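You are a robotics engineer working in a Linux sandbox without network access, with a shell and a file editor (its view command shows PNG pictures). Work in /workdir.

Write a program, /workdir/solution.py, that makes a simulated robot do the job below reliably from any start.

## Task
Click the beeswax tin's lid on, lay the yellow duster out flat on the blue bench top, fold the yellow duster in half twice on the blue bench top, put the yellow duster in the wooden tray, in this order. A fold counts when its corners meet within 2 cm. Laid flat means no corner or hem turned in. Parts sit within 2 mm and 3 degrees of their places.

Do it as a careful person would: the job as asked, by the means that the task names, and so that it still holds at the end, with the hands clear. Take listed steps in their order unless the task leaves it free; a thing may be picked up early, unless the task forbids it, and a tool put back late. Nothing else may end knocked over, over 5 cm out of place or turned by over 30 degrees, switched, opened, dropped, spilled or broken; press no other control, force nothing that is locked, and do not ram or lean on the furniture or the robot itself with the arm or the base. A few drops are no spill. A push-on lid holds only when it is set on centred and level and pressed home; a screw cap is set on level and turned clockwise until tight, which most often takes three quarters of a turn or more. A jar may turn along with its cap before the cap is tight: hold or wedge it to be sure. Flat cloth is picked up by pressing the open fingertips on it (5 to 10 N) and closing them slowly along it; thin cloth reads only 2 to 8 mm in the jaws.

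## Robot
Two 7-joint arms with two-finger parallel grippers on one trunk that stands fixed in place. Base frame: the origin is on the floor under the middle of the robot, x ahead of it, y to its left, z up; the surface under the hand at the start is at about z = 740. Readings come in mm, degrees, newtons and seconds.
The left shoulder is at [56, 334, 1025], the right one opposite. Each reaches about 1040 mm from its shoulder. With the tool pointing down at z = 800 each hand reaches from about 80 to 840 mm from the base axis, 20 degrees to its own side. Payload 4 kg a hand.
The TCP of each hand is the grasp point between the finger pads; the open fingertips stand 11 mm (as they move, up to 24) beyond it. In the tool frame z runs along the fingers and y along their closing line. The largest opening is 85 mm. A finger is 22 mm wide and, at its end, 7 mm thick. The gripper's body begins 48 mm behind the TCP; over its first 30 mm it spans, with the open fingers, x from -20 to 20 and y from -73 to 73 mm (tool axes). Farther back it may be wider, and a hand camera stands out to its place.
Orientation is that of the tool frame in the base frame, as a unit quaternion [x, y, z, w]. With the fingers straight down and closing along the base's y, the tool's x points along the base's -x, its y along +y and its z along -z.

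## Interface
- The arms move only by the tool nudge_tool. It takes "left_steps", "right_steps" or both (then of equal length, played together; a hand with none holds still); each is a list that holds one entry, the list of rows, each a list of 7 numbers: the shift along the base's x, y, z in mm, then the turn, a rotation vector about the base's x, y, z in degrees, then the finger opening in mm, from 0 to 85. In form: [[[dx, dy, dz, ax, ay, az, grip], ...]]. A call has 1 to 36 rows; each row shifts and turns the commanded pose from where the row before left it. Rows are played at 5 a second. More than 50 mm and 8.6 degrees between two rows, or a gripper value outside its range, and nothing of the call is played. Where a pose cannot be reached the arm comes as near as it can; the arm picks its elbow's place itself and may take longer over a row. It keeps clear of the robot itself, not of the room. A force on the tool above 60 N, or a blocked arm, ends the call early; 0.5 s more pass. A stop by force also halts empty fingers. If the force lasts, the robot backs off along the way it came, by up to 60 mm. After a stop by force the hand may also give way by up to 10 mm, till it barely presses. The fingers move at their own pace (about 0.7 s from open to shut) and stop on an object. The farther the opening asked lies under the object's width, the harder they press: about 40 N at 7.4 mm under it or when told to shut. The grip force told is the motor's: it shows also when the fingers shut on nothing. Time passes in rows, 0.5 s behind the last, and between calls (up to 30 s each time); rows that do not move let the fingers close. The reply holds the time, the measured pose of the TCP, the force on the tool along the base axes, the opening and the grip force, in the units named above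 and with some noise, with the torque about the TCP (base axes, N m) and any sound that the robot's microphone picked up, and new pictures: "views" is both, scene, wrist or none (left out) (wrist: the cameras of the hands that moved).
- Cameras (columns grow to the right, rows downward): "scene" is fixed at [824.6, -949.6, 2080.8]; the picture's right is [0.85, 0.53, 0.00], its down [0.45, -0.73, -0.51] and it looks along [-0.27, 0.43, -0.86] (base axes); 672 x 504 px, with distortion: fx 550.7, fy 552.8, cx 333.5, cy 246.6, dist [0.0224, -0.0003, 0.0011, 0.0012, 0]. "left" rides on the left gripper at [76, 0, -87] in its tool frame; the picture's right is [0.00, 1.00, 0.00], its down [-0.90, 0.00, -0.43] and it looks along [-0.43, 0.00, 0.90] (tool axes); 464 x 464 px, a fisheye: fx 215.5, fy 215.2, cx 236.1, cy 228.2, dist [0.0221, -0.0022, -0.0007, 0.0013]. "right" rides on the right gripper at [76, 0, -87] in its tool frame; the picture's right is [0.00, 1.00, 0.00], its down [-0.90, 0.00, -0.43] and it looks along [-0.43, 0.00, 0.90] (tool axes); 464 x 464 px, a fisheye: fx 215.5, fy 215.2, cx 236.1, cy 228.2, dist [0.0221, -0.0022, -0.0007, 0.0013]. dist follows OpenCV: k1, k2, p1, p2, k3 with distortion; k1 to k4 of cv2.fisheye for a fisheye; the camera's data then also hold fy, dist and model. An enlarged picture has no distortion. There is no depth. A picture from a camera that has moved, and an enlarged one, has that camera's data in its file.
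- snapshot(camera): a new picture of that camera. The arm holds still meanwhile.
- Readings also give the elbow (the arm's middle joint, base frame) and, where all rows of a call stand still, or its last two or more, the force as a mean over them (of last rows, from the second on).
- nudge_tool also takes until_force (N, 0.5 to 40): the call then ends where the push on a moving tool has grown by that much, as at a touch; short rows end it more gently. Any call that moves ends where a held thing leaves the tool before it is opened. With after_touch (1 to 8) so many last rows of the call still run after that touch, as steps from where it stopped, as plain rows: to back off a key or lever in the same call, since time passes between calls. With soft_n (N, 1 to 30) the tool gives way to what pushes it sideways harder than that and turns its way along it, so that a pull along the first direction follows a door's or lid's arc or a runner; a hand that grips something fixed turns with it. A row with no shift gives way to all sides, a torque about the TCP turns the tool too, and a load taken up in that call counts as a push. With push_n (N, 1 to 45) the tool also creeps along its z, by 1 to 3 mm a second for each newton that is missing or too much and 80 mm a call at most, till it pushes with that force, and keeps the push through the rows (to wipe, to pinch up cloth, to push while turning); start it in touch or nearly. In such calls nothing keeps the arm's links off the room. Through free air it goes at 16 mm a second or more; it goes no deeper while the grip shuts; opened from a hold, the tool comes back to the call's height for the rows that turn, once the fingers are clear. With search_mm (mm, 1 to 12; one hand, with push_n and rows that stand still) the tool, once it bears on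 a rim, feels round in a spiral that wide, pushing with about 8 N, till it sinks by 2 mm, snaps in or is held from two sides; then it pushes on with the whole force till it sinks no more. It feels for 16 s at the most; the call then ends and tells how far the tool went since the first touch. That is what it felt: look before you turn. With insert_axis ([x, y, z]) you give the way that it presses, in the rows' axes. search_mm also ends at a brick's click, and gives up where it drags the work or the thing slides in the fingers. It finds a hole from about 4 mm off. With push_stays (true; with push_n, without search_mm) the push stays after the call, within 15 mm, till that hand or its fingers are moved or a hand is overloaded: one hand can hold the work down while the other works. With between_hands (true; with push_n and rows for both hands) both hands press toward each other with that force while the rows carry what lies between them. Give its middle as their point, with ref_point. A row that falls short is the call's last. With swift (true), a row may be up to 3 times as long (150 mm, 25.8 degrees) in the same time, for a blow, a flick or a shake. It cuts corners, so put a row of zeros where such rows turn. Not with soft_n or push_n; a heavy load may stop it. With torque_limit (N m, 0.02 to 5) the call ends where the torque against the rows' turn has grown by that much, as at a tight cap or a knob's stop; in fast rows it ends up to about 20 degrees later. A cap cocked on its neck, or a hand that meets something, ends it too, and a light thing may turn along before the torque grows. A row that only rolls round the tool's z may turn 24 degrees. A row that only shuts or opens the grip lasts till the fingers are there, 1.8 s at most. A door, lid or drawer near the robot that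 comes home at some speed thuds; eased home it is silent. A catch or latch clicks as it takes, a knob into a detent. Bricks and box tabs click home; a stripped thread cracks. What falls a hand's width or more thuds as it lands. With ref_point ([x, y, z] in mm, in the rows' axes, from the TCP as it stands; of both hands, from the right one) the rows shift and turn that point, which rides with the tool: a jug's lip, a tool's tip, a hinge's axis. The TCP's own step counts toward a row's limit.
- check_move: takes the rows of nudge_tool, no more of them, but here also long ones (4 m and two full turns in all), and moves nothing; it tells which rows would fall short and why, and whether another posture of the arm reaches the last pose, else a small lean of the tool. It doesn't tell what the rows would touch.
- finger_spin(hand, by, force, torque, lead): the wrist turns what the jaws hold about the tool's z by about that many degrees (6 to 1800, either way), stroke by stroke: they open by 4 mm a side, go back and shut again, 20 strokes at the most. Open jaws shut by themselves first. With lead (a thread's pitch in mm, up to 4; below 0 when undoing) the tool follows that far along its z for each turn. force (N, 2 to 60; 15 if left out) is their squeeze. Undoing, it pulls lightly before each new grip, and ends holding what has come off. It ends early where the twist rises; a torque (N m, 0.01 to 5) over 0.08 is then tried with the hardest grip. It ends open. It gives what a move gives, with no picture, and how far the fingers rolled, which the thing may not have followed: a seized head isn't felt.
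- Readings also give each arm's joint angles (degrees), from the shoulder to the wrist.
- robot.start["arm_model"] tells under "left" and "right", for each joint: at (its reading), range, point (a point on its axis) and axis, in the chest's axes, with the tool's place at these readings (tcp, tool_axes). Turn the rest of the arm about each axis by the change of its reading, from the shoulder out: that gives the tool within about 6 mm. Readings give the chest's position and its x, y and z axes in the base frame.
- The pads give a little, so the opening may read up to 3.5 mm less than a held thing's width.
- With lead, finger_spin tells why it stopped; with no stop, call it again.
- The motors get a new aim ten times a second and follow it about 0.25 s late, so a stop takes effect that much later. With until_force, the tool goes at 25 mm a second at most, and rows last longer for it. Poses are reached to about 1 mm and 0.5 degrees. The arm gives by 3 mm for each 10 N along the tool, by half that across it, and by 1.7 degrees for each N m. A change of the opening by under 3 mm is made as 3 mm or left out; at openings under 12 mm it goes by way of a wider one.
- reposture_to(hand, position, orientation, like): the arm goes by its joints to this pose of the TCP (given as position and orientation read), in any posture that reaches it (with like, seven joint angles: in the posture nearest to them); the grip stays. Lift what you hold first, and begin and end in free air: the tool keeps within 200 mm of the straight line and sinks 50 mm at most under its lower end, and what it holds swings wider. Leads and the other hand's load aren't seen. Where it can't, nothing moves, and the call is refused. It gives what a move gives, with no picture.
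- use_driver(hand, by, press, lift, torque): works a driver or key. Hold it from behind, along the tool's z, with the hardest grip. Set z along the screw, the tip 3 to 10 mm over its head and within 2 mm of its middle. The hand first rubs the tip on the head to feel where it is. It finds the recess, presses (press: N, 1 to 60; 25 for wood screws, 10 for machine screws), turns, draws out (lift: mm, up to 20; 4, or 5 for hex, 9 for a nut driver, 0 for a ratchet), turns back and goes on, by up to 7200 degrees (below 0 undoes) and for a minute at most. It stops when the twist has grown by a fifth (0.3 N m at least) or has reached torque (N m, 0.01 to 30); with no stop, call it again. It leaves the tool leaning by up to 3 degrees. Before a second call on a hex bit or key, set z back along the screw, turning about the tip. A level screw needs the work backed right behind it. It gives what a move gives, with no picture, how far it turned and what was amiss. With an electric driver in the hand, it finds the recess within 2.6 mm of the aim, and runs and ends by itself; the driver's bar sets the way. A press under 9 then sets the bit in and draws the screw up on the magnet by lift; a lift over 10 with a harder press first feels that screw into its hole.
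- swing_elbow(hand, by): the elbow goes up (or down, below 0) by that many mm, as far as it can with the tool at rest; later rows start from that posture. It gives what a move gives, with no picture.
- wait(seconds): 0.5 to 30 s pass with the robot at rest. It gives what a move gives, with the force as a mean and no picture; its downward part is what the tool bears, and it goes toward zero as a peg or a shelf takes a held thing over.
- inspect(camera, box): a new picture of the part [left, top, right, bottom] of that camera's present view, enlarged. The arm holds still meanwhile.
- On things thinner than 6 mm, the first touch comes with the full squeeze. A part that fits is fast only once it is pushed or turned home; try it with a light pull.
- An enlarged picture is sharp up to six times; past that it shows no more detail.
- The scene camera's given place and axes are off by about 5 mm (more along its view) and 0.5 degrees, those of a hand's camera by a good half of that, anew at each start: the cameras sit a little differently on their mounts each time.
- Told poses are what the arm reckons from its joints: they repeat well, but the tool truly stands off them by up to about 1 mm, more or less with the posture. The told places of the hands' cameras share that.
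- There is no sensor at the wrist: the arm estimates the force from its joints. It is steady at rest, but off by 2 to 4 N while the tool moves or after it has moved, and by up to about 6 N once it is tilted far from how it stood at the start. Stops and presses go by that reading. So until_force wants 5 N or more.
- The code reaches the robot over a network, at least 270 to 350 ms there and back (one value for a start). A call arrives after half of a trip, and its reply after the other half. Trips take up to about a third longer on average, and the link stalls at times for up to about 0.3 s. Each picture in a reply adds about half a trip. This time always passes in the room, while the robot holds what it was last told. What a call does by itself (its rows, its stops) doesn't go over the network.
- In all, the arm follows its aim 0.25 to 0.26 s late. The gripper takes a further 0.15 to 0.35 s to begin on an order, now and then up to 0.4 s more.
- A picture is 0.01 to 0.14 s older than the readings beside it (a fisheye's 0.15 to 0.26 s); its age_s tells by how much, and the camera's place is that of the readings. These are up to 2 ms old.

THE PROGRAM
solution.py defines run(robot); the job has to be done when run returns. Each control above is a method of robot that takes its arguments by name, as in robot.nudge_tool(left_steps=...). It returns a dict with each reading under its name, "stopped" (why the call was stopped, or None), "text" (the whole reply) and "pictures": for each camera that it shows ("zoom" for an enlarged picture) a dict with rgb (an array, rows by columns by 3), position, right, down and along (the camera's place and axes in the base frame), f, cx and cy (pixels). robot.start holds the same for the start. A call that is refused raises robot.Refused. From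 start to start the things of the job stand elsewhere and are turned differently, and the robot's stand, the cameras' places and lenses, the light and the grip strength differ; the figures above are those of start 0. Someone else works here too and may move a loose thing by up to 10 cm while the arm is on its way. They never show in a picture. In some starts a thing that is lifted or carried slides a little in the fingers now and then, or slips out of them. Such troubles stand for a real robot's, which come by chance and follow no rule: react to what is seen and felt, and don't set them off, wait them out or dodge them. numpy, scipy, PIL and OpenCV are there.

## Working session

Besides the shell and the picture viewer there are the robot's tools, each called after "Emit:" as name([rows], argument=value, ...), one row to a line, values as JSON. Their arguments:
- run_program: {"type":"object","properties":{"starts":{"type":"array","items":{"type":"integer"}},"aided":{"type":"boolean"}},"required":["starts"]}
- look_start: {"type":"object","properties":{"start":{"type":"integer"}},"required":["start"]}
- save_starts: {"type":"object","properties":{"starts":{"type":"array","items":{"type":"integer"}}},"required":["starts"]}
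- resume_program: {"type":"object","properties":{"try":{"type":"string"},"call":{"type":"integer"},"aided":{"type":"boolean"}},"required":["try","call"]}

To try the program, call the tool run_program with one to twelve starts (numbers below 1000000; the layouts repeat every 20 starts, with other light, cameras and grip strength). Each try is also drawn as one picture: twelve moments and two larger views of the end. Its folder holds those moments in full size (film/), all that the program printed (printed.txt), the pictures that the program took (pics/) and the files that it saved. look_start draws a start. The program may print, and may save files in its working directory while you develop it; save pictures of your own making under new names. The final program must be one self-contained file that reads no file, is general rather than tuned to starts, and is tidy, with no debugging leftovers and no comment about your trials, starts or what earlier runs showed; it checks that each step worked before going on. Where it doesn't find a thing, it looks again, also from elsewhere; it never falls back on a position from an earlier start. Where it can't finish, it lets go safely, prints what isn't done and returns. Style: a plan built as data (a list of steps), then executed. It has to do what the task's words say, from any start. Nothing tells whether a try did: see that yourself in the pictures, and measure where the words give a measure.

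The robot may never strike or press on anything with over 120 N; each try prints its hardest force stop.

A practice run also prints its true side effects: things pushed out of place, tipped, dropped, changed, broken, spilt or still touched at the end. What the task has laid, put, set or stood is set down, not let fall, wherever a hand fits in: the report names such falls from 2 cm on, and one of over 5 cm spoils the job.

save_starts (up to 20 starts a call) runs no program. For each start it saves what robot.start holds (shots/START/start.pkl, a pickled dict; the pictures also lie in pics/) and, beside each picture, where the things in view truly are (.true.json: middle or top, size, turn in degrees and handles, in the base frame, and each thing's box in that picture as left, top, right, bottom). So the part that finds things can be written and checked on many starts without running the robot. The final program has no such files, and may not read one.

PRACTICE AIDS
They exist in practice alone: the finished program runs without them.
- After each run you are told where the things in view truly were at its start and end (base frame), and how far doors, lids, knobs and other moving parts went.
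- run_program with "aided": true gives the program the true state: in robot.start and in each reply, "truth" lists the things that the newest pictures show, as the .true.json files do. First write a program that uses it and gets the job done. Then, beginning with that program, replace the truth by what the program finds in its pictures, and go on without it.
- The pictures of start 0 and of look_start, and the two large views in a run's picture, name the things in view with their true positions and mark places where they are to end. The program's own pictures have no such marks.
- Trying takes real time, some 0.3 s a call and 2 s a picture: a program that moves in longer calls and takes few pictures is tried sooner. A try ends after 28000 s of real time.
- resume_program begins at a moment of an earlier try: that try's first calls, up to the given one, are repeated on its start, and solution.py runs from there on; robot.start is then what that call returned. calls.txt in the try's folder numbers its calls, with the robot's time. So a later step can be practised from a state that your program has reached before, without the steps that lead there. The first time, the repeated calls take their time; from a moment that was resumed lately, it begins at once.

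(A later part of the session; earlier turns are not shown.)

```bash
            self.shut, station.bench.tin = True, lid
        elif top > SHUT_TIN:
            self.take_lid(self.sight(lid, top, True)[0], top)
            station.lift([hand], 15)
            station.bench.tin = lid
            station.bench.update(station.snapshot(hand))
            station.bench.tin = None
            raise Setback("the lid did not go home")


class Laundry:
    """The duster, from its heap to the tray."""

    def __init__(self, station):
        self.station = station
        self.place = None       # where the duster was last seen or laid
        self.seen = None        # how it looked, as long as it has not been touched since
        self.tray = None
        self.used = []          # places where it has just been held
        self.history = []       # the moves towards flat, each with how open the duster was before

    # -------- looking

    def rough(self, picture, around, step=2.0):
        return Duster(TopView([picture], around - 450, around + 450, step), self.station.bench)

    def search(self):
        bench = self.station.bench
        spots = [bench.spot(back, aside) for back, aside in ((150, 0), (330, 0), (200, -330), (200, 330))]
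        for spot in spots if self.place is None else [self.place] + spots:
            hand = "left" if spot[1] > 0 else "right"
            picture = self.station.overview(hand, spot)
            try:
                return hand, spot, picture, self.rough(picture, spot)
            except Setback:
                continue
        raise Setback("the duster is nowhere to be seen")

    def look(self):
        """The duster as it lies now, seen from straight above."""
        station = self.station
        if self.seen is not None:
            return self.seen
        for _ in range(3):
            hand, spot, picture, rough = self.search()
            self.place = (rough.outline.min(axis=0) + rough.outline.max(axis=0)) / 2
            if "right" not in station.camera_error:
                station.calibrate("right", self.place, 260.0, lambda view: self.rough(view, self.place, 1.5).centre)
            elif norm(self.place - spot) < 70:
                break
        count = 1 if np.ptp(rough.outline, axis=0).max() < 260 else 4
        spots = rough.view.points[rough.view.grown(rough.mask, 16)]
        sector = (np.degrees(np.arctan2(*(spots - self.place).T[::-1])) - station.pose(hand).yaw) % 360 * count // 360
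        pictures = [station.enlarge(hand, picture, np.c_[part, np.full(len(part), BENCH)])
                    for part in (spots[sector == index] for index in range(count)) if len(part) > 50]
        self.seen = Duster(TopView([picture] + pictures, spots.min(axis=0) - 35, spots.max(axis=0) + 35), station.bench)
        return self.seen

    def has_moved(self, duster, hand):
        """Whether a hand that hovers over the duster sees it lie otherwise than it was seen."""
        before = duster.view
        now = TopView([self.station.snapshot(hand)], before.low, before.points[-1, -1] + before.step / 2, before.step)
        near = now.seen & (norm(now.points - now.eye[:2]) < 170)
        gone = now.blue & before.grown(duster.mask, -12)
        come = now.yellow & before.blue & ~before.grown(duster.mask, 30)
        return (near & (gone | come)).sum() * now.step ** 2 > 500

    def find_tray(self):
        station = self.station
        spots = [station.bench.spot(back, aside) for back, aside in ((150, -390), (250, -300), (150, -480))]
        for spot in spots if self.tray is None else [self.tray.centre] + spots:
            tray = find_tray(station.overview("right", spot), spot)
            if tray.match > 0.55:
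                self.tray = tray
                return tray
        raise Setback("the tray is nowhere to be seen")

    def look_in_tray(self):
        """None if the folded duster lies in the tray; otherwise the duster as it lies."""
        if self.tray is not None and self.seen is None:
            picture = self.station.overview("right", self.tray.centre)
            tray = find_tray(picture, self.tray.centre)
            view = TopView([picture], tray.centre - 250, tray.centre + 250, 2.0, 15.0)
            cloth = view.points[largest(view.grown(view.grown(view.yellow, -6), 6))] - tray.centre
            if tray.match > 0.45 and 0.18 < len(cloth) * view.step ** 2 / DUSTER ** 2 < 0.36:
                if max(abs(cloth @ heading(tray.yaw + turn)).max() for turn in (0, 90)) < TRAY / 2 - 3:
                    return None
        return self.look()

    # -------- handling

    def first_possible(self, carries):
        for carry in itertools.islice(filter(None, carries), 12):
            paths = {hand: [pose.shifted(UP * 90), pose, *carry.paths[hand]] for hand, pose in carry.poses.items()}
            paths.update({hand: [parked(hand)] * len(paths[other(hand)]) for hand in HANDS if hand not in paths})
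            if self.station.can_move(paths):
                return carry
        raise Setback("the hands cannot get at the duster")

    def press_on(self, poses, force, duster=None):
        """Bring open fingertips down on the duster; if it is given, make sure that it still lies as seen."""
        station = self.station
        paths = {hand: [pose.shifted(UP * 90), pose.shifted(UP * 34)] for hand, pose in poses.items()}
        paths.update({hand: [parked(hand)] * 2 for hand in HANDS if hand not in poses})
        self.seen = None
        station.move(paths, [300, 200], 16)
        if duster is not None and any(self.has_moved(duster, hand) for hand in poses):
            raise Setback("the duster has been moved")
        station.lower(poses, 10.0)
        station.stay(poses, 6, push_n=force)
        if max(station.height(hand) for hand in poses) > 18:
            raise Setback("something hard lies under the fingers")

    def pinch(self, carry, duster=None):
        """Press the open fingertips on the cloth and close them along it."""
        station, bites = self.station, carry.bites
        station.opening.update({hand: bite.opening for hand, bite in bites.items()})
        self.press_on(carry.poses, PRESS, duster)
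        station.opening.update(dict.fromkeys(bites, 0.0))
        station.play({hand: [[*(bite.way * bite.opening * bite.lead * share), 0.1 * sway, 0, 0, 0, 0]
                             for share, sway in ((0.35, 1), (0.35, -1), (0.2, 1), (0.08, -1), (0.02, 1), (0, -1))]
                      for hand, bite in bites.items()}, push_n=PRESS)
        if max(station.gap(hand) for hand in bites) > 20:
            station.stay(bites, 4, push_n=PRESS)
        if min(station.squeeze(hand) for hand in bites) < 12:
            station.stay(bites, 4, push_n=2)
        weak = [hand for hand in bites if station.squeeze(hand) < 5 and station.gap(hand) < 4]
        if weak:
            station.stay(weak, 1, 4.0, push_n=3)
            station.stay(weak, 1, 0.0, push_n=3)
        if not all(1.9 < station.gap(hand) < 26 for hand in bites):
            self.smooth_out(carry)
            raise Setback("the pinch did not take the cloth")

    def follow(self, paths):
        """Carry cloth along paths. If a hand loses its hold, the rest is set down without leaving the bench."""
        station = self.station
        lost = False
        for _ in range(5):
            lead, path = next(iter(paths.items()))
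            corners = [station.pose(lead).tip] + [pose.tip for pose in path]
            reply = station.play(station.rows(paths, 180.0, 12.0))
            if "left the tool" not in (reply["stopped"] or ""):
                break
            lost = min(station.gap(hand) for hand in paths) < 1.7
            here = station.pose(lead).tip
            passed = np.argmin([norm(here - a) + norm(here - b) - norm(a - b) for a, b in zip(corners, corners[1:])])
            keep = [index for index in range(passed, len(path))
                    if not lost or path[index].tip[0] > station.bench.front + 40 or index == len(path) - 1]
            paths = {hand: [path[index] for index in keep] for hand, path in paths.items()}
        if reply["stopped"]:
            raise Setback(reply["stopped"])

    def smooth_out(self, carry, draw=0.0):
        """Open the fingers along the bench, which smooths the pinched ridge out, and lift them."""
        station, bites = self.station, carry.bites
        station.stay(bites, 3, push_n=5)
        station.opening.update({hand: bite.opening for hand, bite in bites.items()})
        shifts = {hand: -carry.way(hand, station.pose(hand)) * (bite.opening * bite.lead + draw) for hand, bite in bites.items()}
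        station.play({hand: [[*(shift * share), 0.1 * sway, 0, 0, 0, bites[hand].opening]
                             for share, sway in ((0.3, 1), (0.3, -1), (0.2, 1), (0.1, -1), (0.1, 1))]
                      for hand, shift in shifts.items()}, push_n=5)
        station.lift(bites)

    def tip_over(self, carry, rise):
        """Open the fingers just over the bench, and tip the ridge that stood between them forward."""
        station = self.station
        station.opening.update({hand: station.gap(hand) + 28 for hand in carry.bites})
        station.stay(carry.bites)
        paths = {}
        for hand, path in carry.paths.items():
            pose, way = station.pose(hand), carry.way(hand, station.pose(hand))
            ahead = pose.shifted(np.r_[way * np.sign(way @ (path[-1].tip - path[-2].tip)[:2]) * 45, rise])
            paths[hand] = [ahead, free_pose(hand, ahead.tip + UP * 80, ahead.yaw)]
        station.move(paths, [80, 200])

    def sweep(self, paths):
        """While one hand holds the duster down, the other glides just over it and turns a flap out."""
        station = self.station
        hand, holder = paths
        station.opening.update(dict.fromkeys(HANDS, 20.0))
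        self.press_on({hand: path[0] for hand, path in paths.items()}, 6.0)
        level = station.height(hand) + 1.6
        station.stay([holder], 2, push_n=7, push_stays=True)
        station.play({hand: [[0, 0, 5, 0, 0, 0, 20]]})
        for pose in paths[hand]:
            station.move({hand: [Pose(above(pose.tip, level), pose.yaw, pose.lean)]}, 80)
        station.lift(HANDS)

    # -------- the steps

    def spread(self, duster):
        """One move towards a flat duster."""
        station, bench = self.station, self.station.bench
        share = duster.area / DUSTER ** 2
        moves = [move for move, _ in self.history]
        if share > 0.78 and moves[-3:] != ["sweep"] * 3:
            for paths in itertools.islice(sweeps(duster, bench), 6):
                if station.can_move({hand: [path[0].shifted(UP * 90), *path] for hand, path in paths.items()}):
                    self.history.append(("sweep", share))
                    return self.sweep(paths)
        lays = [(move, before) for move, before in self.history if move != "sweep"]
        stuck = len(lays) >= 3 and all(move != "tip" and share < before + 0.04 for move, before in lays[-2:]) and share < 0.8
        tucked = share > 0.85 and moves[-1:] != ["sweep"] and len(lays) > 0 and lays[-1][0] == "hem" and lays[-1][1] > 0.8
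        hems = [] if stuck else hem_carries(duster, bench, tucked)
        carry = self.first_possible(itertools.chain(hems[:6], tip_carries(duster, bench, self.used)))
        self.used += [bite.point for bite in carry.bites.values()]
        self.pinch(carry)
        self.history.append(("tip" if len(carry.bites) == 1 else "flip" if carry.over else "hem", share))
        self.place, self.used = carry.goal, [path[-1].tip[:2] for path in carry.paths.values()]
        self.follow(carry.paths)
        if carry.over:
            self.tip_over(carry, 0.0)
        else:
            self.smooth_out(carry, 16.0)

    def fold(self, duster, carries):
        carry = self.first_possible(carries(duster, self.station.bench))
        self.pinch(carry, duster)
        self.place = carry.goal
        self.follow(carry.paths)
        self.tip_over(carry, 6.0)

    def put_away(self, duster):
        tray = self.find_tray()
        carry = self.first_possible([tray_carry(duster, tray)])
        self.pinch(carry, duster)
        self.follow({"right": carry.paths["right"][:3]})
        now = find_tray(self.station.snapshot("right"), tray.centre)
        if now.match > 0.35 and norm(now.centre - tray.centre) > 15:
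            self.tray, carry = now, tray_carry(duster, now)
        self.place = carry.goal
        self.follow({"right": carry.paths["right"][2:]})
        self.tip_over(carry, 10.0)


# ---------------------------------------------------------------- the plan

Step = namedtuple("Step", "goal look done ready act tries")


def make_plan(station):
    """Each step looks; if it is done the next follows, if it cannot begin the one before is taken up again."""
    tin, laundry = Tin(station), Laundry(station)

    def always(_):
        return True

    return [
        Step("find the bench", lambda: station.bench, bool, always, station.survey, 3),
        Step("click the tin's lid on", tin.look, lambda _: tin.shut, always, tin.close, 8),
        Step("lay the duster out flat", laundry.look, Duster.lies_flat, always, laundry.spread, 30),
        Step("fold the duster in half", laundry.look, Duster.folded_once, Duster.lies_flat,
             lambda duster: laundry.fold(duster, first_folds), 8),
        Step("fold the duster in half again", laundry.look, Duster.folded_twice, Duster.folded_once,
             lambda duster: laundry.fold(duster, second_folds), 8),
        Step("put the duster in the tray", laundry.look_in_tray, lambda duster: duster is None, Duster.folded_twice,
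             laundry.put_away, 6),
    ]


def run(robot):
    station = Station(robot)
    plan = make_plan(station)
    tries = [0] * len(plan)
    index = 0
    while index < len(plan):
        step = plan[index]
        try:
            sight = step.look()
            if step.done(sight):
                index += 1
            elif not step.ready(sight):
                index -= 1
            elif tries[index] >= step.tries:
                break
            else:
                step.act(sight)
                tries[index] += 1
        except (Setback, robot.Refused) as trouble:
            print(f"{step.goal}: {trouble}")
            tries[index] += 1
            with contextlib.suppress(Setback, robot.Refused):
                station.make_safe()
            if tries[index] > step.tries:
                break
    with contextlib.suppress(Setback, robot.Refused):
        station.move({hand: [parked(hand)] for hand in HANDS})
    print("Not done: " + "; ".join(step.goal for step in plan[index:]) if plan[index:] else "Done.")
E
sed -i 's/^import itertools/import contextlib\nimport itertools/' core.py
```

```text
(no output)
```

```bash
cd /workdir; ls; cd dev; ls; cat mk.sh; wc -l core.py see.py plan.py job.py dbg.py; cat core.py
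```

```text
dev
pics
runs
shots
solution.py
start0
act.py
brief.py
colors.py
core.py
d.png
dbg.py
draw.py
e1.py
e10.py
e11.py
e12.py
e13.py
e14.py
e15.py
e16.py
e17.py
e2.py
e3.py
e4.py
e5.py
e6.py
e7.py
e8.py
e9.py
heaps.py
job.py
kin.py
lb.sh
lg.sh
looks.py
mk.sh
multi.py
old
pic.py
plan.py
s.png
scene0.png
scene12.png
scene18.png
scene6.png
see.py
sheet.py
show.py
t1.py
t2.py
x6.py
xf.py
xg.py
xl2.py
xlib.py
xr.py
#!/bin/bash
cd /workdir/dev; cat "$@" > ../solution.py
  256 core.py
  296 see.py
  262 plan.py
  462 job.py
   46 dbg.py
 1322 total
"""Close the beeswax tin, lay the duster flat, fold it twice and put it in the tray.

Lengths are in mm and angles in degrees, in the robot's base frame.
"""
import contextlib
import itertools
from collections import namedtuple

import cv2
import numpy as np
from scipy import ndimage
from scipy.spatial.transform import Rotation

HANDS = ("left", "right")
SIDE = {"left": 1, "right": -1}
SHOULDER = {"left": np.array([60.0, 330.0, 1025.0]), "right": np.array([60.0, -330.0, 1025.0])}
UP = np.array([0.0, 0.0, 1.0])
FINGER = 23.0           # from the TCP to the ends of the shut fingers
WRIST = 333.0           # from there back to the wrist
REACH = (275.0, 705.0)  # comfortable distances of the wrist from its shoulder
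CAMERA = 76.0           # how far a hand's camera stands out from the fingers' axis
BENCH = 740.0           # height of the bench top
BENCH_DEPTH = 570.0     # how far back from its front edge it may be used
LID, TIN, SHUT_TIN = 11.0, 28.0, 30.0    # heights of the lid, the tin, and both together
TRAY, TRAY_RIM = 240.0, 30.0             # the tray's width and height
DUSTER = 332.0                           # length of the duster's side
HEM_TINT = np.array([0.82, 0.35, 0.88])  # colour of its hem, as shares of its yellow
PRESS = 7.5             # newtons on the fingertips while they pinch


class Setback(Exception):
    """An attempt went wrong in a way that a fresh look and another try may mend."""


# ---------------------------------------------------------------- geometry

def norm(v):
    return np.linalg.norm(v, axis=-1)


def unit(v):
    return np.asarray(v, float) / max(norm(v), 1e-9)


def heading(angle):
    return np.array([np.cos(np.radians(angle)), np.sin(np.radians(angle))])


def azimuth(v):
    return float(np.degrees(np.arctan2(v[1], v[0])))


def wrap(angle):
    return (angle + 180.0) % 360.0 - 180.0


def across(v):
    """The vector turned a quarter turn to the left."""
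    return np.array([-v[1], v[0]])


def above(xy, height):
    return np.array([xy[0], xy[1], BENCH + height])


def other(hand):
    return HANDS[1 - HANDS.index(hand)]


class Pose(namedtuple("Pose", "tip yaw lean")):
    """A hand's pose: where its fingertips are, the azimuth of its camera's side,
    and the level vector (in degrees) by which its fingers lean off straight down."""

    def rotation(self):
        tilt = Rotation.from_rotvec([self.lean[1], -self.lean[0], 0.0], degrees=True)
        return tilt * Rotation.from_euler("xz", [180.0, self.yaw], degrees=True)

    def tcp(self):
        return self.tip - self.rotation().apply([0.0, 0.0, FINGER])

    def shifted(self, by):
        return Pose(self.tip + by, self.yaw, self.lean)

    def towards(self, other, share):
        return Pose(*(a + (b - a) * share for a, b in zip(self, other)))


def outward(hand, point):
    """Azimuth from the shoulder to a point; the wrist's roll is centred with the camera on this side."""
    return azimuth(point[:2] - SHOULDER[hand][:2])


def overreach(hand, tip, lean):
    angle = np.radians(norm(lean))
    wrist = tip - WRIST * np.r_[np.sin(angle) * unit(lean), -np.cos(angle)]
    distance = norm(wrist - SHOULDER[hand])
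    return max(distance - REACH[1], REACH[0] - distance, 0.0)


def free_pose(hand, tip, yaw, least=0.0):
    """The most upright pose that reaches a point with ease, leaning along the arm."""
    way = heading(outward(hand, tip))
    least = max(least, (tip[2] - 1030.0) / 4.5)
    leans = sorted(np.arange(least if least > 0 else -25.0, 66.0), key=abs)
    return Pose(tip, yaw, way * min(leans, key=lambda a: overreach(hand, tip, way * a)))


def level_pose(hand, tip, yaw):
    """The most upright pose that reaches a point with both fingertips equally high, or None."""
    for angle in sorted(range(-24, 25, 2), key=abs):
        if overreach(hand, tip, heading(yaw) * angle) == 0:
            return Pose(tip, yaw, heading(yaw) * angle)
    return None


def yaw_for(hand, point, closing, then=0.0):
    """The yaw that closes the jaws along a direction and leaves room to turn on by `then`."""
    centre = outward(hand, point) - then / 2
    return centre + (azimuth(closing) - centre) % 180.0 - 90.0


def touch_pose(hand, point, yaw):
    """A pose just over the bench, level if the arm reaches that."""
    return level_pose(hand, above(point, 4), yaw) or free_pose(hand, above(point, 8), yaw)


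def parked(hand):
    tip = np.array([400.0, 480.0 * SIDE[hand], 1030.0])
    return Pose(tip, outward(hand, tip), np.zeros(2))


def look_pose(hand, place, height, turns=(0, 50, -50, 90, -90)):
    """A pose from which the hand's camera sees a place from above, clear of the fingers."""
    way = heading(outward(hand, place))
    poses = []
    for lean, turn in itertools.product(range(0, 46, 3), turns):
        pose = Pose(above(place - way * height * np.tan(np.radians(lean)), height), azimuth(way) + turn, way * lean)
        pose = pose.shifted(np.r_[-CAMERA * heading(pose.yaw), 0.0])
        poses.append((overreach(hand, pose.tip, pose.lean) + 0.01 * lean + 0.0001 * abs(turn), pose))
    return min(poses, key=lambda entry: entry[0])[1]


# ---------------------------------------------------------------- moving

class Arms:
    """The robot's two arms, moved through lists of poses."""

    def __init__(self, robot):
        self.robot = robot
        self.state = dict(robot.start)
        self.opening = {hand: 85.0 for hand in HANDS}

    def call(self, control, **arguments):
        reply = getattr(self.robot, control)(**arguments)
        self.state.update(reply)
        return reply

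    def gap(self, hand):
        return self.state[hand + "_finger_gap"]

    def squeeze(self, hand):
        return self.state[hand + "_grip_force"]

    def pose(self, hand):
        rotation = Rotation.from_quat(self.state[hand + "_orientation"])
        along = rotation.apply(UP)
        tip = np.array(self.state[hand + "_position"]) + FINGER * along
        lean = unit(along[:2]) * np.degrees(np.arccos(np.clip(-along[2], -1, 1)))
        yaw = azimuth((rotation * Pose(tip, 0.0, lean).rotation().inv()).apply([1.0, 0.0, 0.0]))
        centre = outward(hand, tip)
        return Pose(tip, centre + wrap(yaw - centre), lean)

    def rows(self, paths, speed, turn, tilting=8.0):
        """Rows that lead each hand through its poses, the hands keeping in step."""
        now = {hand: self.pose(hand) for hand in paths}
        rows = {hand: [] for hand in paths}
        legs = [dict(zip(paths, poses)) for poses in zip(*paths.values())]
        for leg, pace in zip(legs, np.broadcast_to(speed, len(legs))):
            count = 1
            for hand, goal in leg.items():
                tilt = norm(goal.lean - now[hand].lean)
                swing = np.hypot(goal.yaw - now[hand].yaw, tilt)
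                count = max(count, 5 * norm(goal.tip - now[hand].tip) / pace, swing / turn, tilt / tilting)
            shares = np.linspace(0, 1, int(np.ceil(count)) + 1)
            for hand, goal in leg.items():
                poses = [now[hand].towards(goal, share) for share in shares]
                for a, b in zip(poses, poses[1:]):
                    spin = (b.rotation() * a.rotation().inv()).as_rotvec(degrees=True)
                    rows[hand].append([*(b.tcp() - a.tcp()), *spin, self.opening[hand]])
                now[hand] = goal
        return rows

    @staticmethod
    def steps(rows, part=slice(None)):
        return {hand + "_steps": [np.round(own[part], 3).tolist()] for hand, own in rows.items()}

    def play(self, rows, **options):
        every = np.concatenate(list(rows.values()))
        if norm(every[:, :3]).max() > 49.5 or norm(every[:, 3:6]).max() > 8.5:
            options["swift"] = True
        for first in range(0, len(every) // len(rows), 36):
            reply = self.call("nudge_tool", **self.steps(rows, slice(first, first + 36)), **options)
            if reply["stopped"]:
                break
        return reply

    def move(self, paths, speed=200.0, turn=8.0):
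        """Move through free air; a move that is cut short is a setback."""
        reply = self.play(self.rows(paths, speed, turn))
        miss = max(norm(self.pose(hand).tip - path[-1].tip) for hand, path in paths.items())
        if reply["stopped"] or miss > 20:
            raise Setback(reply["stopped"] or "an arm fell short of its goal")

    def lower(self, poses, force=8.0):
        """Go slowly to poses, ending early at a touch."""
        self.play(self.rows({hand: [pose] for hand, pose in poses.items()}, 25.0, 8.0), until_force=force)

    def lift(self, hands, by=80.0):
        now = {hand: self.pose(hand) for hand in hands}
        self.move({hand: [pose.shifted(UP * min(by, 40)),
                          free_pose(hand, pose.tip + UP * by, pose.yaw) if by > 40 else pose.shifted(UP * by)]
                   for hand, pose in now.items()})

    def height(self, hand):
        return self.pose(hand).tip[2] - BENCH

    def can_move(self, paths):
        reply = self.call("check_move", **self.steps(self.rows(paths, 2000.0, 60.0, 60.0)))
        return "short" not in reply["text"]

    def stay(self, hands, count=1, opening=None, **options):
        """Rows that stand still, to press or to work the fingers."""
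        if opening is not None:
            self.opening.update(dict.fromkeys(hands, opening))
        return self.play({hand: [[0.0] * 6 + [self.opening[hand]]] * count for hand in hands}, **options)


# ---------------------------------------------------------------- seeing

def project(picture, points):
    """Pixel coordinates of points in the base frame."""
    axes = np.array([picture["right"], picture["down"], picture["along"]])
    local = (points - np.asarray(picture["position"])) @ axes.T
    k = picture.get("dist")
    if picture.get("model") == "fisheye":
        radius = norm(local[..., :2]) + 1e-9
        angle = np.arctan2(radius, local[..., 2])
        scale = angle * np.polyval([k[3], k[2], k[1], k[0], 1.0], angle ** 2) / radius
    else:
        scale = 1.0 / np.maximum(local[..., 2], 1e-3)
        if picture.get("model") == "radial":
            scale = scale * np.polyval([k[1], k[0], 1.0], (norm(local[..., :2]) * scale) ** 2)
    focal = [picture["f"], picture.get("fy", picture["f"])]
    return local[..., :2] * scale[..., None] * focal + [picture["cx"], picture["cy"]]
```

```bash
cd /workdir/dev; cat see.py
```

```text
class TopView:
    """Pictures redrawn, each over the one before, as a map of a level plane with columns along x and rows along y."""

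    def __init__(self, pictures, low, high, step=1.0, height=0.0):
        self.low, self.step = np.asarray(low, float), step
        self.eye = np.asarray(pictures[0]["position"])
        self.points = np.dstack(np.meshgrid(*(np.arange(a, b, step) for a, b in zip(low, high))))
        plane = np.dstack([self.points, np.full(self.points.shape[:2], BENCH + height)])
        self.rgb = np.zeros(plane.shape, np.uint8)
        self.seen = np.zeros(plane.shape[:2], bool)
        for picture in pictures:
            pixels = project(picture, plane).astype(np.float32)
            seen = np.all((pixels > 1) & (pixels < np.subtract(picture["rgb"].shape[1::-1], 2)), axis=-1)
            if picture.get("model") == "fisheye":
                from_middle = pixels - [picture["cx"], picture["cy"]]
                seen &= (norm(from_middle) < 215) & (from_middle[..., 1] < 24)
            rgb = cv2.remap(cv2.GaussianBlur(picture["rgb"], (0, 0), 0.5), pixels, None, cv2.INTER_LINEAR)
            shared = seen & self.seen
            gain = self.rgb[shared].sum(axis=0) / (rgb[shared].sum(axis=0) + 1.0) if shared.any() else 1.0
            self.rgb[seen] = np.clip(rgb[seen] * gain, 0, 255)
            self.seen |= seen
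        hue, saturation, value = cv2.split(cv2.cvtColor(self.rgb, cv2.COLOR_RGB2HSV))
        self.blue = (hue > 82) & (hue < 118) & (saturation > 35) & (value > 25)
        self.yellow = (hue > 13) & (hue < 38) & (saturation > 125) & (value > 40)
        red, green, blue = cv2.split(self.rgb.astype(np.float32))
        self.warmth = (red - blue) / (red + blue + 10) * (green > blue - 3)

    def place(self, pixels):
        return self.low + self.step * np.asarray(pixels, float)

    def read(self, layer, points):
        pixels = np.round((points - self.low) / self.step).astype(int)
        pixels = np.clip(pixels, 0, [layer.shape[1] - 1, layer.shape[0] - 1])
        return layer[pixels[..., 1], pixels[..., 0]]

    def depth(self, mask):
        """How far each place lies inside a mask."""
        return np.minimum(cv2.distanceTransform(mask.astype(np.uint8), cv2.DIST_L2, 5), 1e4) * self.step

    def grown(self, mask, by):
        return self.depth(~mask) <= by if by > 0 else self.depth(mask) > -by

    def behind_tin(self, place):
        """The part of the bench that the shut tin hides."""
        top = place + (place - self.eye[:2]) * SHUT_TIN / (self.eye[2] - BENCH - SHUT_TIN)
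        return (norm(self.points - place) < 31) | (norm(self.points - top) < 36)

    def cloth(self, bench):
        """Masks of the duster (the largest yellow patch on the bench, with its hem) and of its red hem."""
        possible = bench.inside(self.points) > -25
        if bench.tin is not None:
            possible &= ~self.behind_tin(bench.tin)
        solid = self.grown(self.grown(self.yellow & possible, -3), 3)
        body = largest(self.grown(solid, 7)) & solid
        around = self.grown(body, 60) & self.blue
        if not body.any() or not around.any():
            return body, body
        yellow, blue = np.median(self.rgb[body], axis=0), np.median(self.rgb[around], axis=0)
        shares = self.rgb @ np.linalg.pinv([yellow, blue, yellow * HEM_TINT])
        shares /= np.maximum(shares.sum(axis=-1, keepdims=True), 0.2)
        coloured = (shares[..., 1] < 0.5) & (shares[..., 0] + shares[..., 2] > 0.3)
        mask = filled(largest(self.grown(body, 11) & coloured & possible))
        return mask, mask & (shares[..., 2] > 0.3)


def largest(mask):
    count, labels, stats, _ = cv2.connectedComponentsWithStats(mask.astype(np.uint8))
    return labels == 1 + np.argmax(stats[1:, cv2.CC_STAT_AREA]) if count > 1 else mask


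def contours(mask):
    found, _ = cv2.findContours(mask.astype(np.uint8), cv2.RETR_EXTERNAL, cv2.CHAIN_APPROX_NONE)
    return [contour[:, 0] for contour in found]


def filled(mask):
    return cv2.fillPoly(np.zeros(mask.shape, np.uint8), contours(mask), 1) > 0 if mask.any() else mask


Disc = namedtuple("Disc", "place lettered")


def find_discs(picture, bench, around, height, reach=320.0):
    """The round, warm-coloured tops in view, the nearest first: the tin's plain wax and the lid's lettered label."""
    view = TopView([picture], around - reach, around + reach, 1.5, height)
    warm = filled((view.warmth > 0.1) & (bench.inside(view.points) > -25))
    depth = view.depth(warm)
    peaks, count = ndimage.label((depth == ndimage.maximum_filter(depth, 27)) & (depth > 18) & (depth < 34))
    value = view.rgb.max(axis=-1)
    print_shade = cv2.morphologyEx(value, cv2.MORPH_BLACKHAT, np.ones((9, 9), np.uint8)) / (value + 1.0)
    circle = heading(np.arange(0, 360, 10)).T
    discs = []
    for label in range(1, count + 1):
        place = view.points[peaks == label].mean(axis=0)
        ring = place + circle * (depth[peaks == label].max() + 11)
        if view.read(view.seen & ~warm, ring).mean() > 0.72 and all(norm(place - disc.place) > 30 for disc in discs):
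            discs.append(Disc(place, bool(np.percentile(print_shade[norm(view.points - place) < 16], 90) > 0.13)))
    return sorted(discs, key=lambda disc: norm(disc.place - around))


def disc_middle(picture, near, height):
    """The exact middle of a warm-coloured top, from a circle fitted to its edge."""
    view = TopView([picture], near - 42, near + 42, 0.25, height)
    level = np.median(view.warmth[norm(view.points - near) < 15])
    top = filled(largest(view.grown(view.grown(view.warmth > max(level / 2, 0.05), -2), 2)))
    if top.sum() * view.step ** 2 < 1000:
        raise Setback("the tin or its lid is not where it was seen")
    edge = view.place(contours(top)[0]) - near
    fits = np.ones(len(edge), bool)
    for _ in range(6):
        solution = np.linalg.lstsq(np.c_[2 * edge[fits], np.ones(fits.sum())], norm(edge[fits]) ** 2, rcond=None)[0]
        miss = abs(norm(edge - solution[:2]) - np.sqrt(solution[2] + solution[:2] @ solution[:2]))
        fits = miss <= max(np.percentile(miss, 70), 0.3)
    return near + solution[:2]


Tray = namedtuple("Tray", "centre yaw match")


def find_tray(picture, around):
    """The square that best has wood just inside its edge and blue bench just outside."""
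    view = TopView([picture], around - 300, around + 300, 3.0, TRAY_RIM)
    contrast = (view.seen & (view.warmth > 0.03)).astype(np.float32) - (view.seen & view.blue)
    offsets = np.dstack(np.meshgrid(*[np.arange(-62, 63) * view.step] * 2))
    trays = []
    for yaw in range(-44, 46, 2):
        beyond = np.maximum(abs(offsets @ heading(yaw)), abs(offsets @ heading(yaw + 90))) - TRAY / 2
        rim = -np.sign(beyond) * (abs(beyond) < 12)
        match = cv2.filter2D(contrast, -1, rim / abs(rim).sum(), borderType=cv2.BORDER_CONSTANT)
        _, best, _, pixel = cv2.minMaxLoc(match)
        trays.append(Tray(view.place(pixel), yaw, best))
    return max(trays, key=lambda tray: tray.match)


Edge = namedtuple("Edge", "middle inward length hemmed")


class Duster:
    """The duster as one view from above shows it. Its outline runs anticlockwise."""

    SPACING = 4.0

    def __init__(self, view, bench):
        self.view = view
        self.mask, red = view.cloth(bench)
        self.red = red
        self.area = self.mask.sum() * view.step ** 2
        if self.area < 8000:
            raise Setback("the duster is not in view")
        self.centre = view.points[self.mask].mean(axis=0)
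        contour = ndimage.gaussian_filter1d(view.place(contours(self.mask)[0][::-1]), 1.5, axis=0, mode="wrap")
        travel = np.r_[0, np.cumsum(norm(np.diff(contour, axis=0)))]
        self.outline = contour[np.searchsorted(travel, np.arange(0, travel[-1], self.SPACING))]
        self.hemmed = ndimage.median_filter(view.read(view.grown(red, 4.5), self.outline), 5, mode="wrap")
        self.inner_hem = red & view.grown(self.mask, -11)
        self.from_inner_hem = view.depth(~self.inner_hem)

    def stretch(self, first, count):
        return (first + np.arange(count)) % len(self.outline)

    def angles(self, reach):
        """The inner angle at each point of the outline, and the direction that halves it."""
        ahead, behind = (np.roll(self.outline, shift, axis=0) - self.outline for shift in (-reach, reach))
        ahead, behind = (np.degrees(np.arctan2(way[:, 1], way[:, 0])) for way in (ahead, behind))
        inner = (behind - ahead) % 360
        return inner, ahead + inner / 2

    def hems(self, shortest):
        """Lengths of hem on the outline that turn no corner, as lists of points, the longest first."""
        smooth = self.hemmed & (abs(self.angles(5)[0] - 180) < 38)
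        start = int(np.argmin(smooth))
        labels, count = ndimage.label(np.roll(smooth, -start))
        runs = []
        for label in range(1, count + 1):
            places = np.flatnonzero(labels == label)
            run = self.outline[self.stretch(start + places[0] - 3, len(places) + 6)]
            while len(run) > 12 and bow(run) > 0.11:
                run = min(run[2:], run[:-2], key=bow)
            if norm(run[-1] - run[0]) >= shortest:
                runs.append(run)
        return sorted(runs, key=len, reverse=True)

    def tips(self):
        """The outline's points that stick out: place, way inward, and whether each is a hemmed corner."""
        angles, halfway = self.angles(9)
        sharpest = (angles == ndimage.minimum_filter1d(angles, 13, mode="wrap")) & (angles < 150)
        return [(self.outline[i], heading(halfway[i]),
                 bool(self.hemmed[self.stretch(i - 9, 19)].all() and 65 < angles[i] < 115))
                for i in np.flatnonzero(sharpest)]

    def corners(self):
        """The four corners of the rectangle that the outline comes nearest to, anticlockwise."""
        box = cv2.boxPoints(cv2.minAreaRect(self.outline.astype(np.float32)))
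        box = box[np.argsort([azimuth(corner - self.centre) for corner in box])]
        return np.array([self.outline[np.argmax(self.outline @ unit(unit(corner - box[i - 1]) + unit(corner - box[i - 3])))]
                         for i, corner in enumerate(box)])

    def edges(self):
        """The sides between those corners."""
        corners = self.corners()
        edges = []
        for first, second in zip(corners, np.roll(corners, -1, axis=0)):
            middle, along, length = (first + second) / 2, unit(second - first), norm(second - first)
            offsets = self.outline - middle
            on_edge = (abs(offsets @ across(along)) < 20) & (abs(offsets @ along) < length / 2 - 20)
            edges.append(Edge(middle, across(along), length, self.hemmed[on_edge].sum() / max(on_edge.sum(), 1)))
        return edges

    def chord(self, edge):
        """Where the line square to an edge's middle enters the duster and where it leaves."""
        line = edge.middle + np.outer(np.arange(-40.0, 400.0), edge.inward)
        return line[np.flatnonzero(self.view.read(self.mask, line))[[0, -1]]]

    def flaps(self, least=10.0):
        """Hem that lies turned in on top: for each piece, its innermost point and the edge next to that."""
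        depth = self.view.depth(self.mask) * self.red
        labels, count = ndimage.label(depth > least)
        found = []
        for label in range(1, count + 1):
            if (labels == label).sum() * self.view.step ** 2 > 15:
                tip = self.view.points[ndimage.maximum_position(depth, labels, label)]
                found.append((tip, self.outline[np.argmin(norm(self.outline - tip))]))
        return sorted(found, key=lambda flap: -norm(flap[0] - flap[1]))

    def is_rectangle(self, length, width, short_by, long_by):
        corners = self.corners()
        sides = np.sort(norm(corners - np.roll(corners, 1, axis=0))) - [width, width, length, length]
        diagonals = norm(corners[:2] - corners[2:]) - np.hypot(length, width)
        return (-short_by < sides.min() and sides.max() < long_by and diagonals.min() > -1.3 * short_by
                and self.area > (length - short_by / 2) * (width - short_by / 2))

    def lies_flat(self):
        return self.is_rectangle(DUSTER, DUSTER, 16, 25) and self.hemmed.mean() > 0.96 and not self.flaps(11)

    def folded_once(self):
        return self.is_rectangle(DUSTER, DUSTER / 2, 22, 22) and not self.flaps(22)

    def folded_twice(self):
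        return self.is_rectangle(DUSTER / 2, DUSTER / 2, 24, 24) and not self.flaps(28)


def bow(points):
    """How far a line of points strays from its chord, as a share of the chord."""
    chord = points[-1] - points[0]
    return np.abs((points - points[0]) @ across(chord)).max() / max(chord @ chord, 1.0)


class Bench:
    """A map of where the bench top is bare, kept up from the pictures of the hand cameras."""

    LOW, HIGH, STEP = (150.0, -800.0), (1110.0, 800.0), 4.0

    def __init__(self, pictures):
        views = [TopView([picture], self.LOW, self.HIGH, self.STEP) for picture in pictures]
        top = largest(np.any([view.blue & view.seen for view in views], axis=0))
        if top.sum() * self.STEP ** 2 < 100000:
            raise Setback("the bench top is not in view")
        x, y = views[0].points[..., 0], views[0].points[..., 1]
        self.front = float(np.percentile(x[0, top.argmax(axis=1)][top.sum(axis=1) > 20], 20))
        self.ends = np.percentile(y[top & (x < self.front + 300)], [0.2, 99.8])
        self.tin = None
        self.bare = abs(y - self.ends.mean()) < 290
        for picture in pictures:
            self.update(picture)

    def spot(self, back, aside):
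        """The place that lies so far back from the middle of the front edge, and so far to the left."""
        return np.array([self.front + back, self.ends.mean() + aside])

    def inside(self, points):
        """How far points lie inside the bench top's edges."""
        x, y = points[..., 0], points[..., 1]
        return np.min([x - self.front, self.front + BENCH_DEPTH - x, y - self.ends[0], self.ends[1] - y], axis=0)

    def update(self, picture):
        if self.tin is not None:
            discs = find_discs(picture, self, self.tin, SHUT_TIN, 170.0)
            self.tin = next((disc.place for disc in discs if disc.lettered), self.tin)
        view = self.view = TopView([picture], self.LOW, self.HIGH, self.STEP)
        cloth = view.cloth(self)[0]
        fresh = view.seen & ~view.grown(cloth, 8) if cloth.sum() * self.STEP ** 2 > 8000 else view.seen
        self.bare[fresh] = view.grown(view.grown(view.blue, 8), -8)[fresh]
        free = self.bare | (self.inside(view.points) < 12)
        if self.tin is not None:
            free &= norm(view.points - self.tin) > 32
        self.distances = view.depth(free)

    def room(self, points):
        """How far points lie from the other things on the bench."""
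        return self.view.read(self.distances, points)

    def clearance(self, points):
        """How far points lie from those things and from the edges."""
        return np.minimum(self.room(points), self.inside(points))
```

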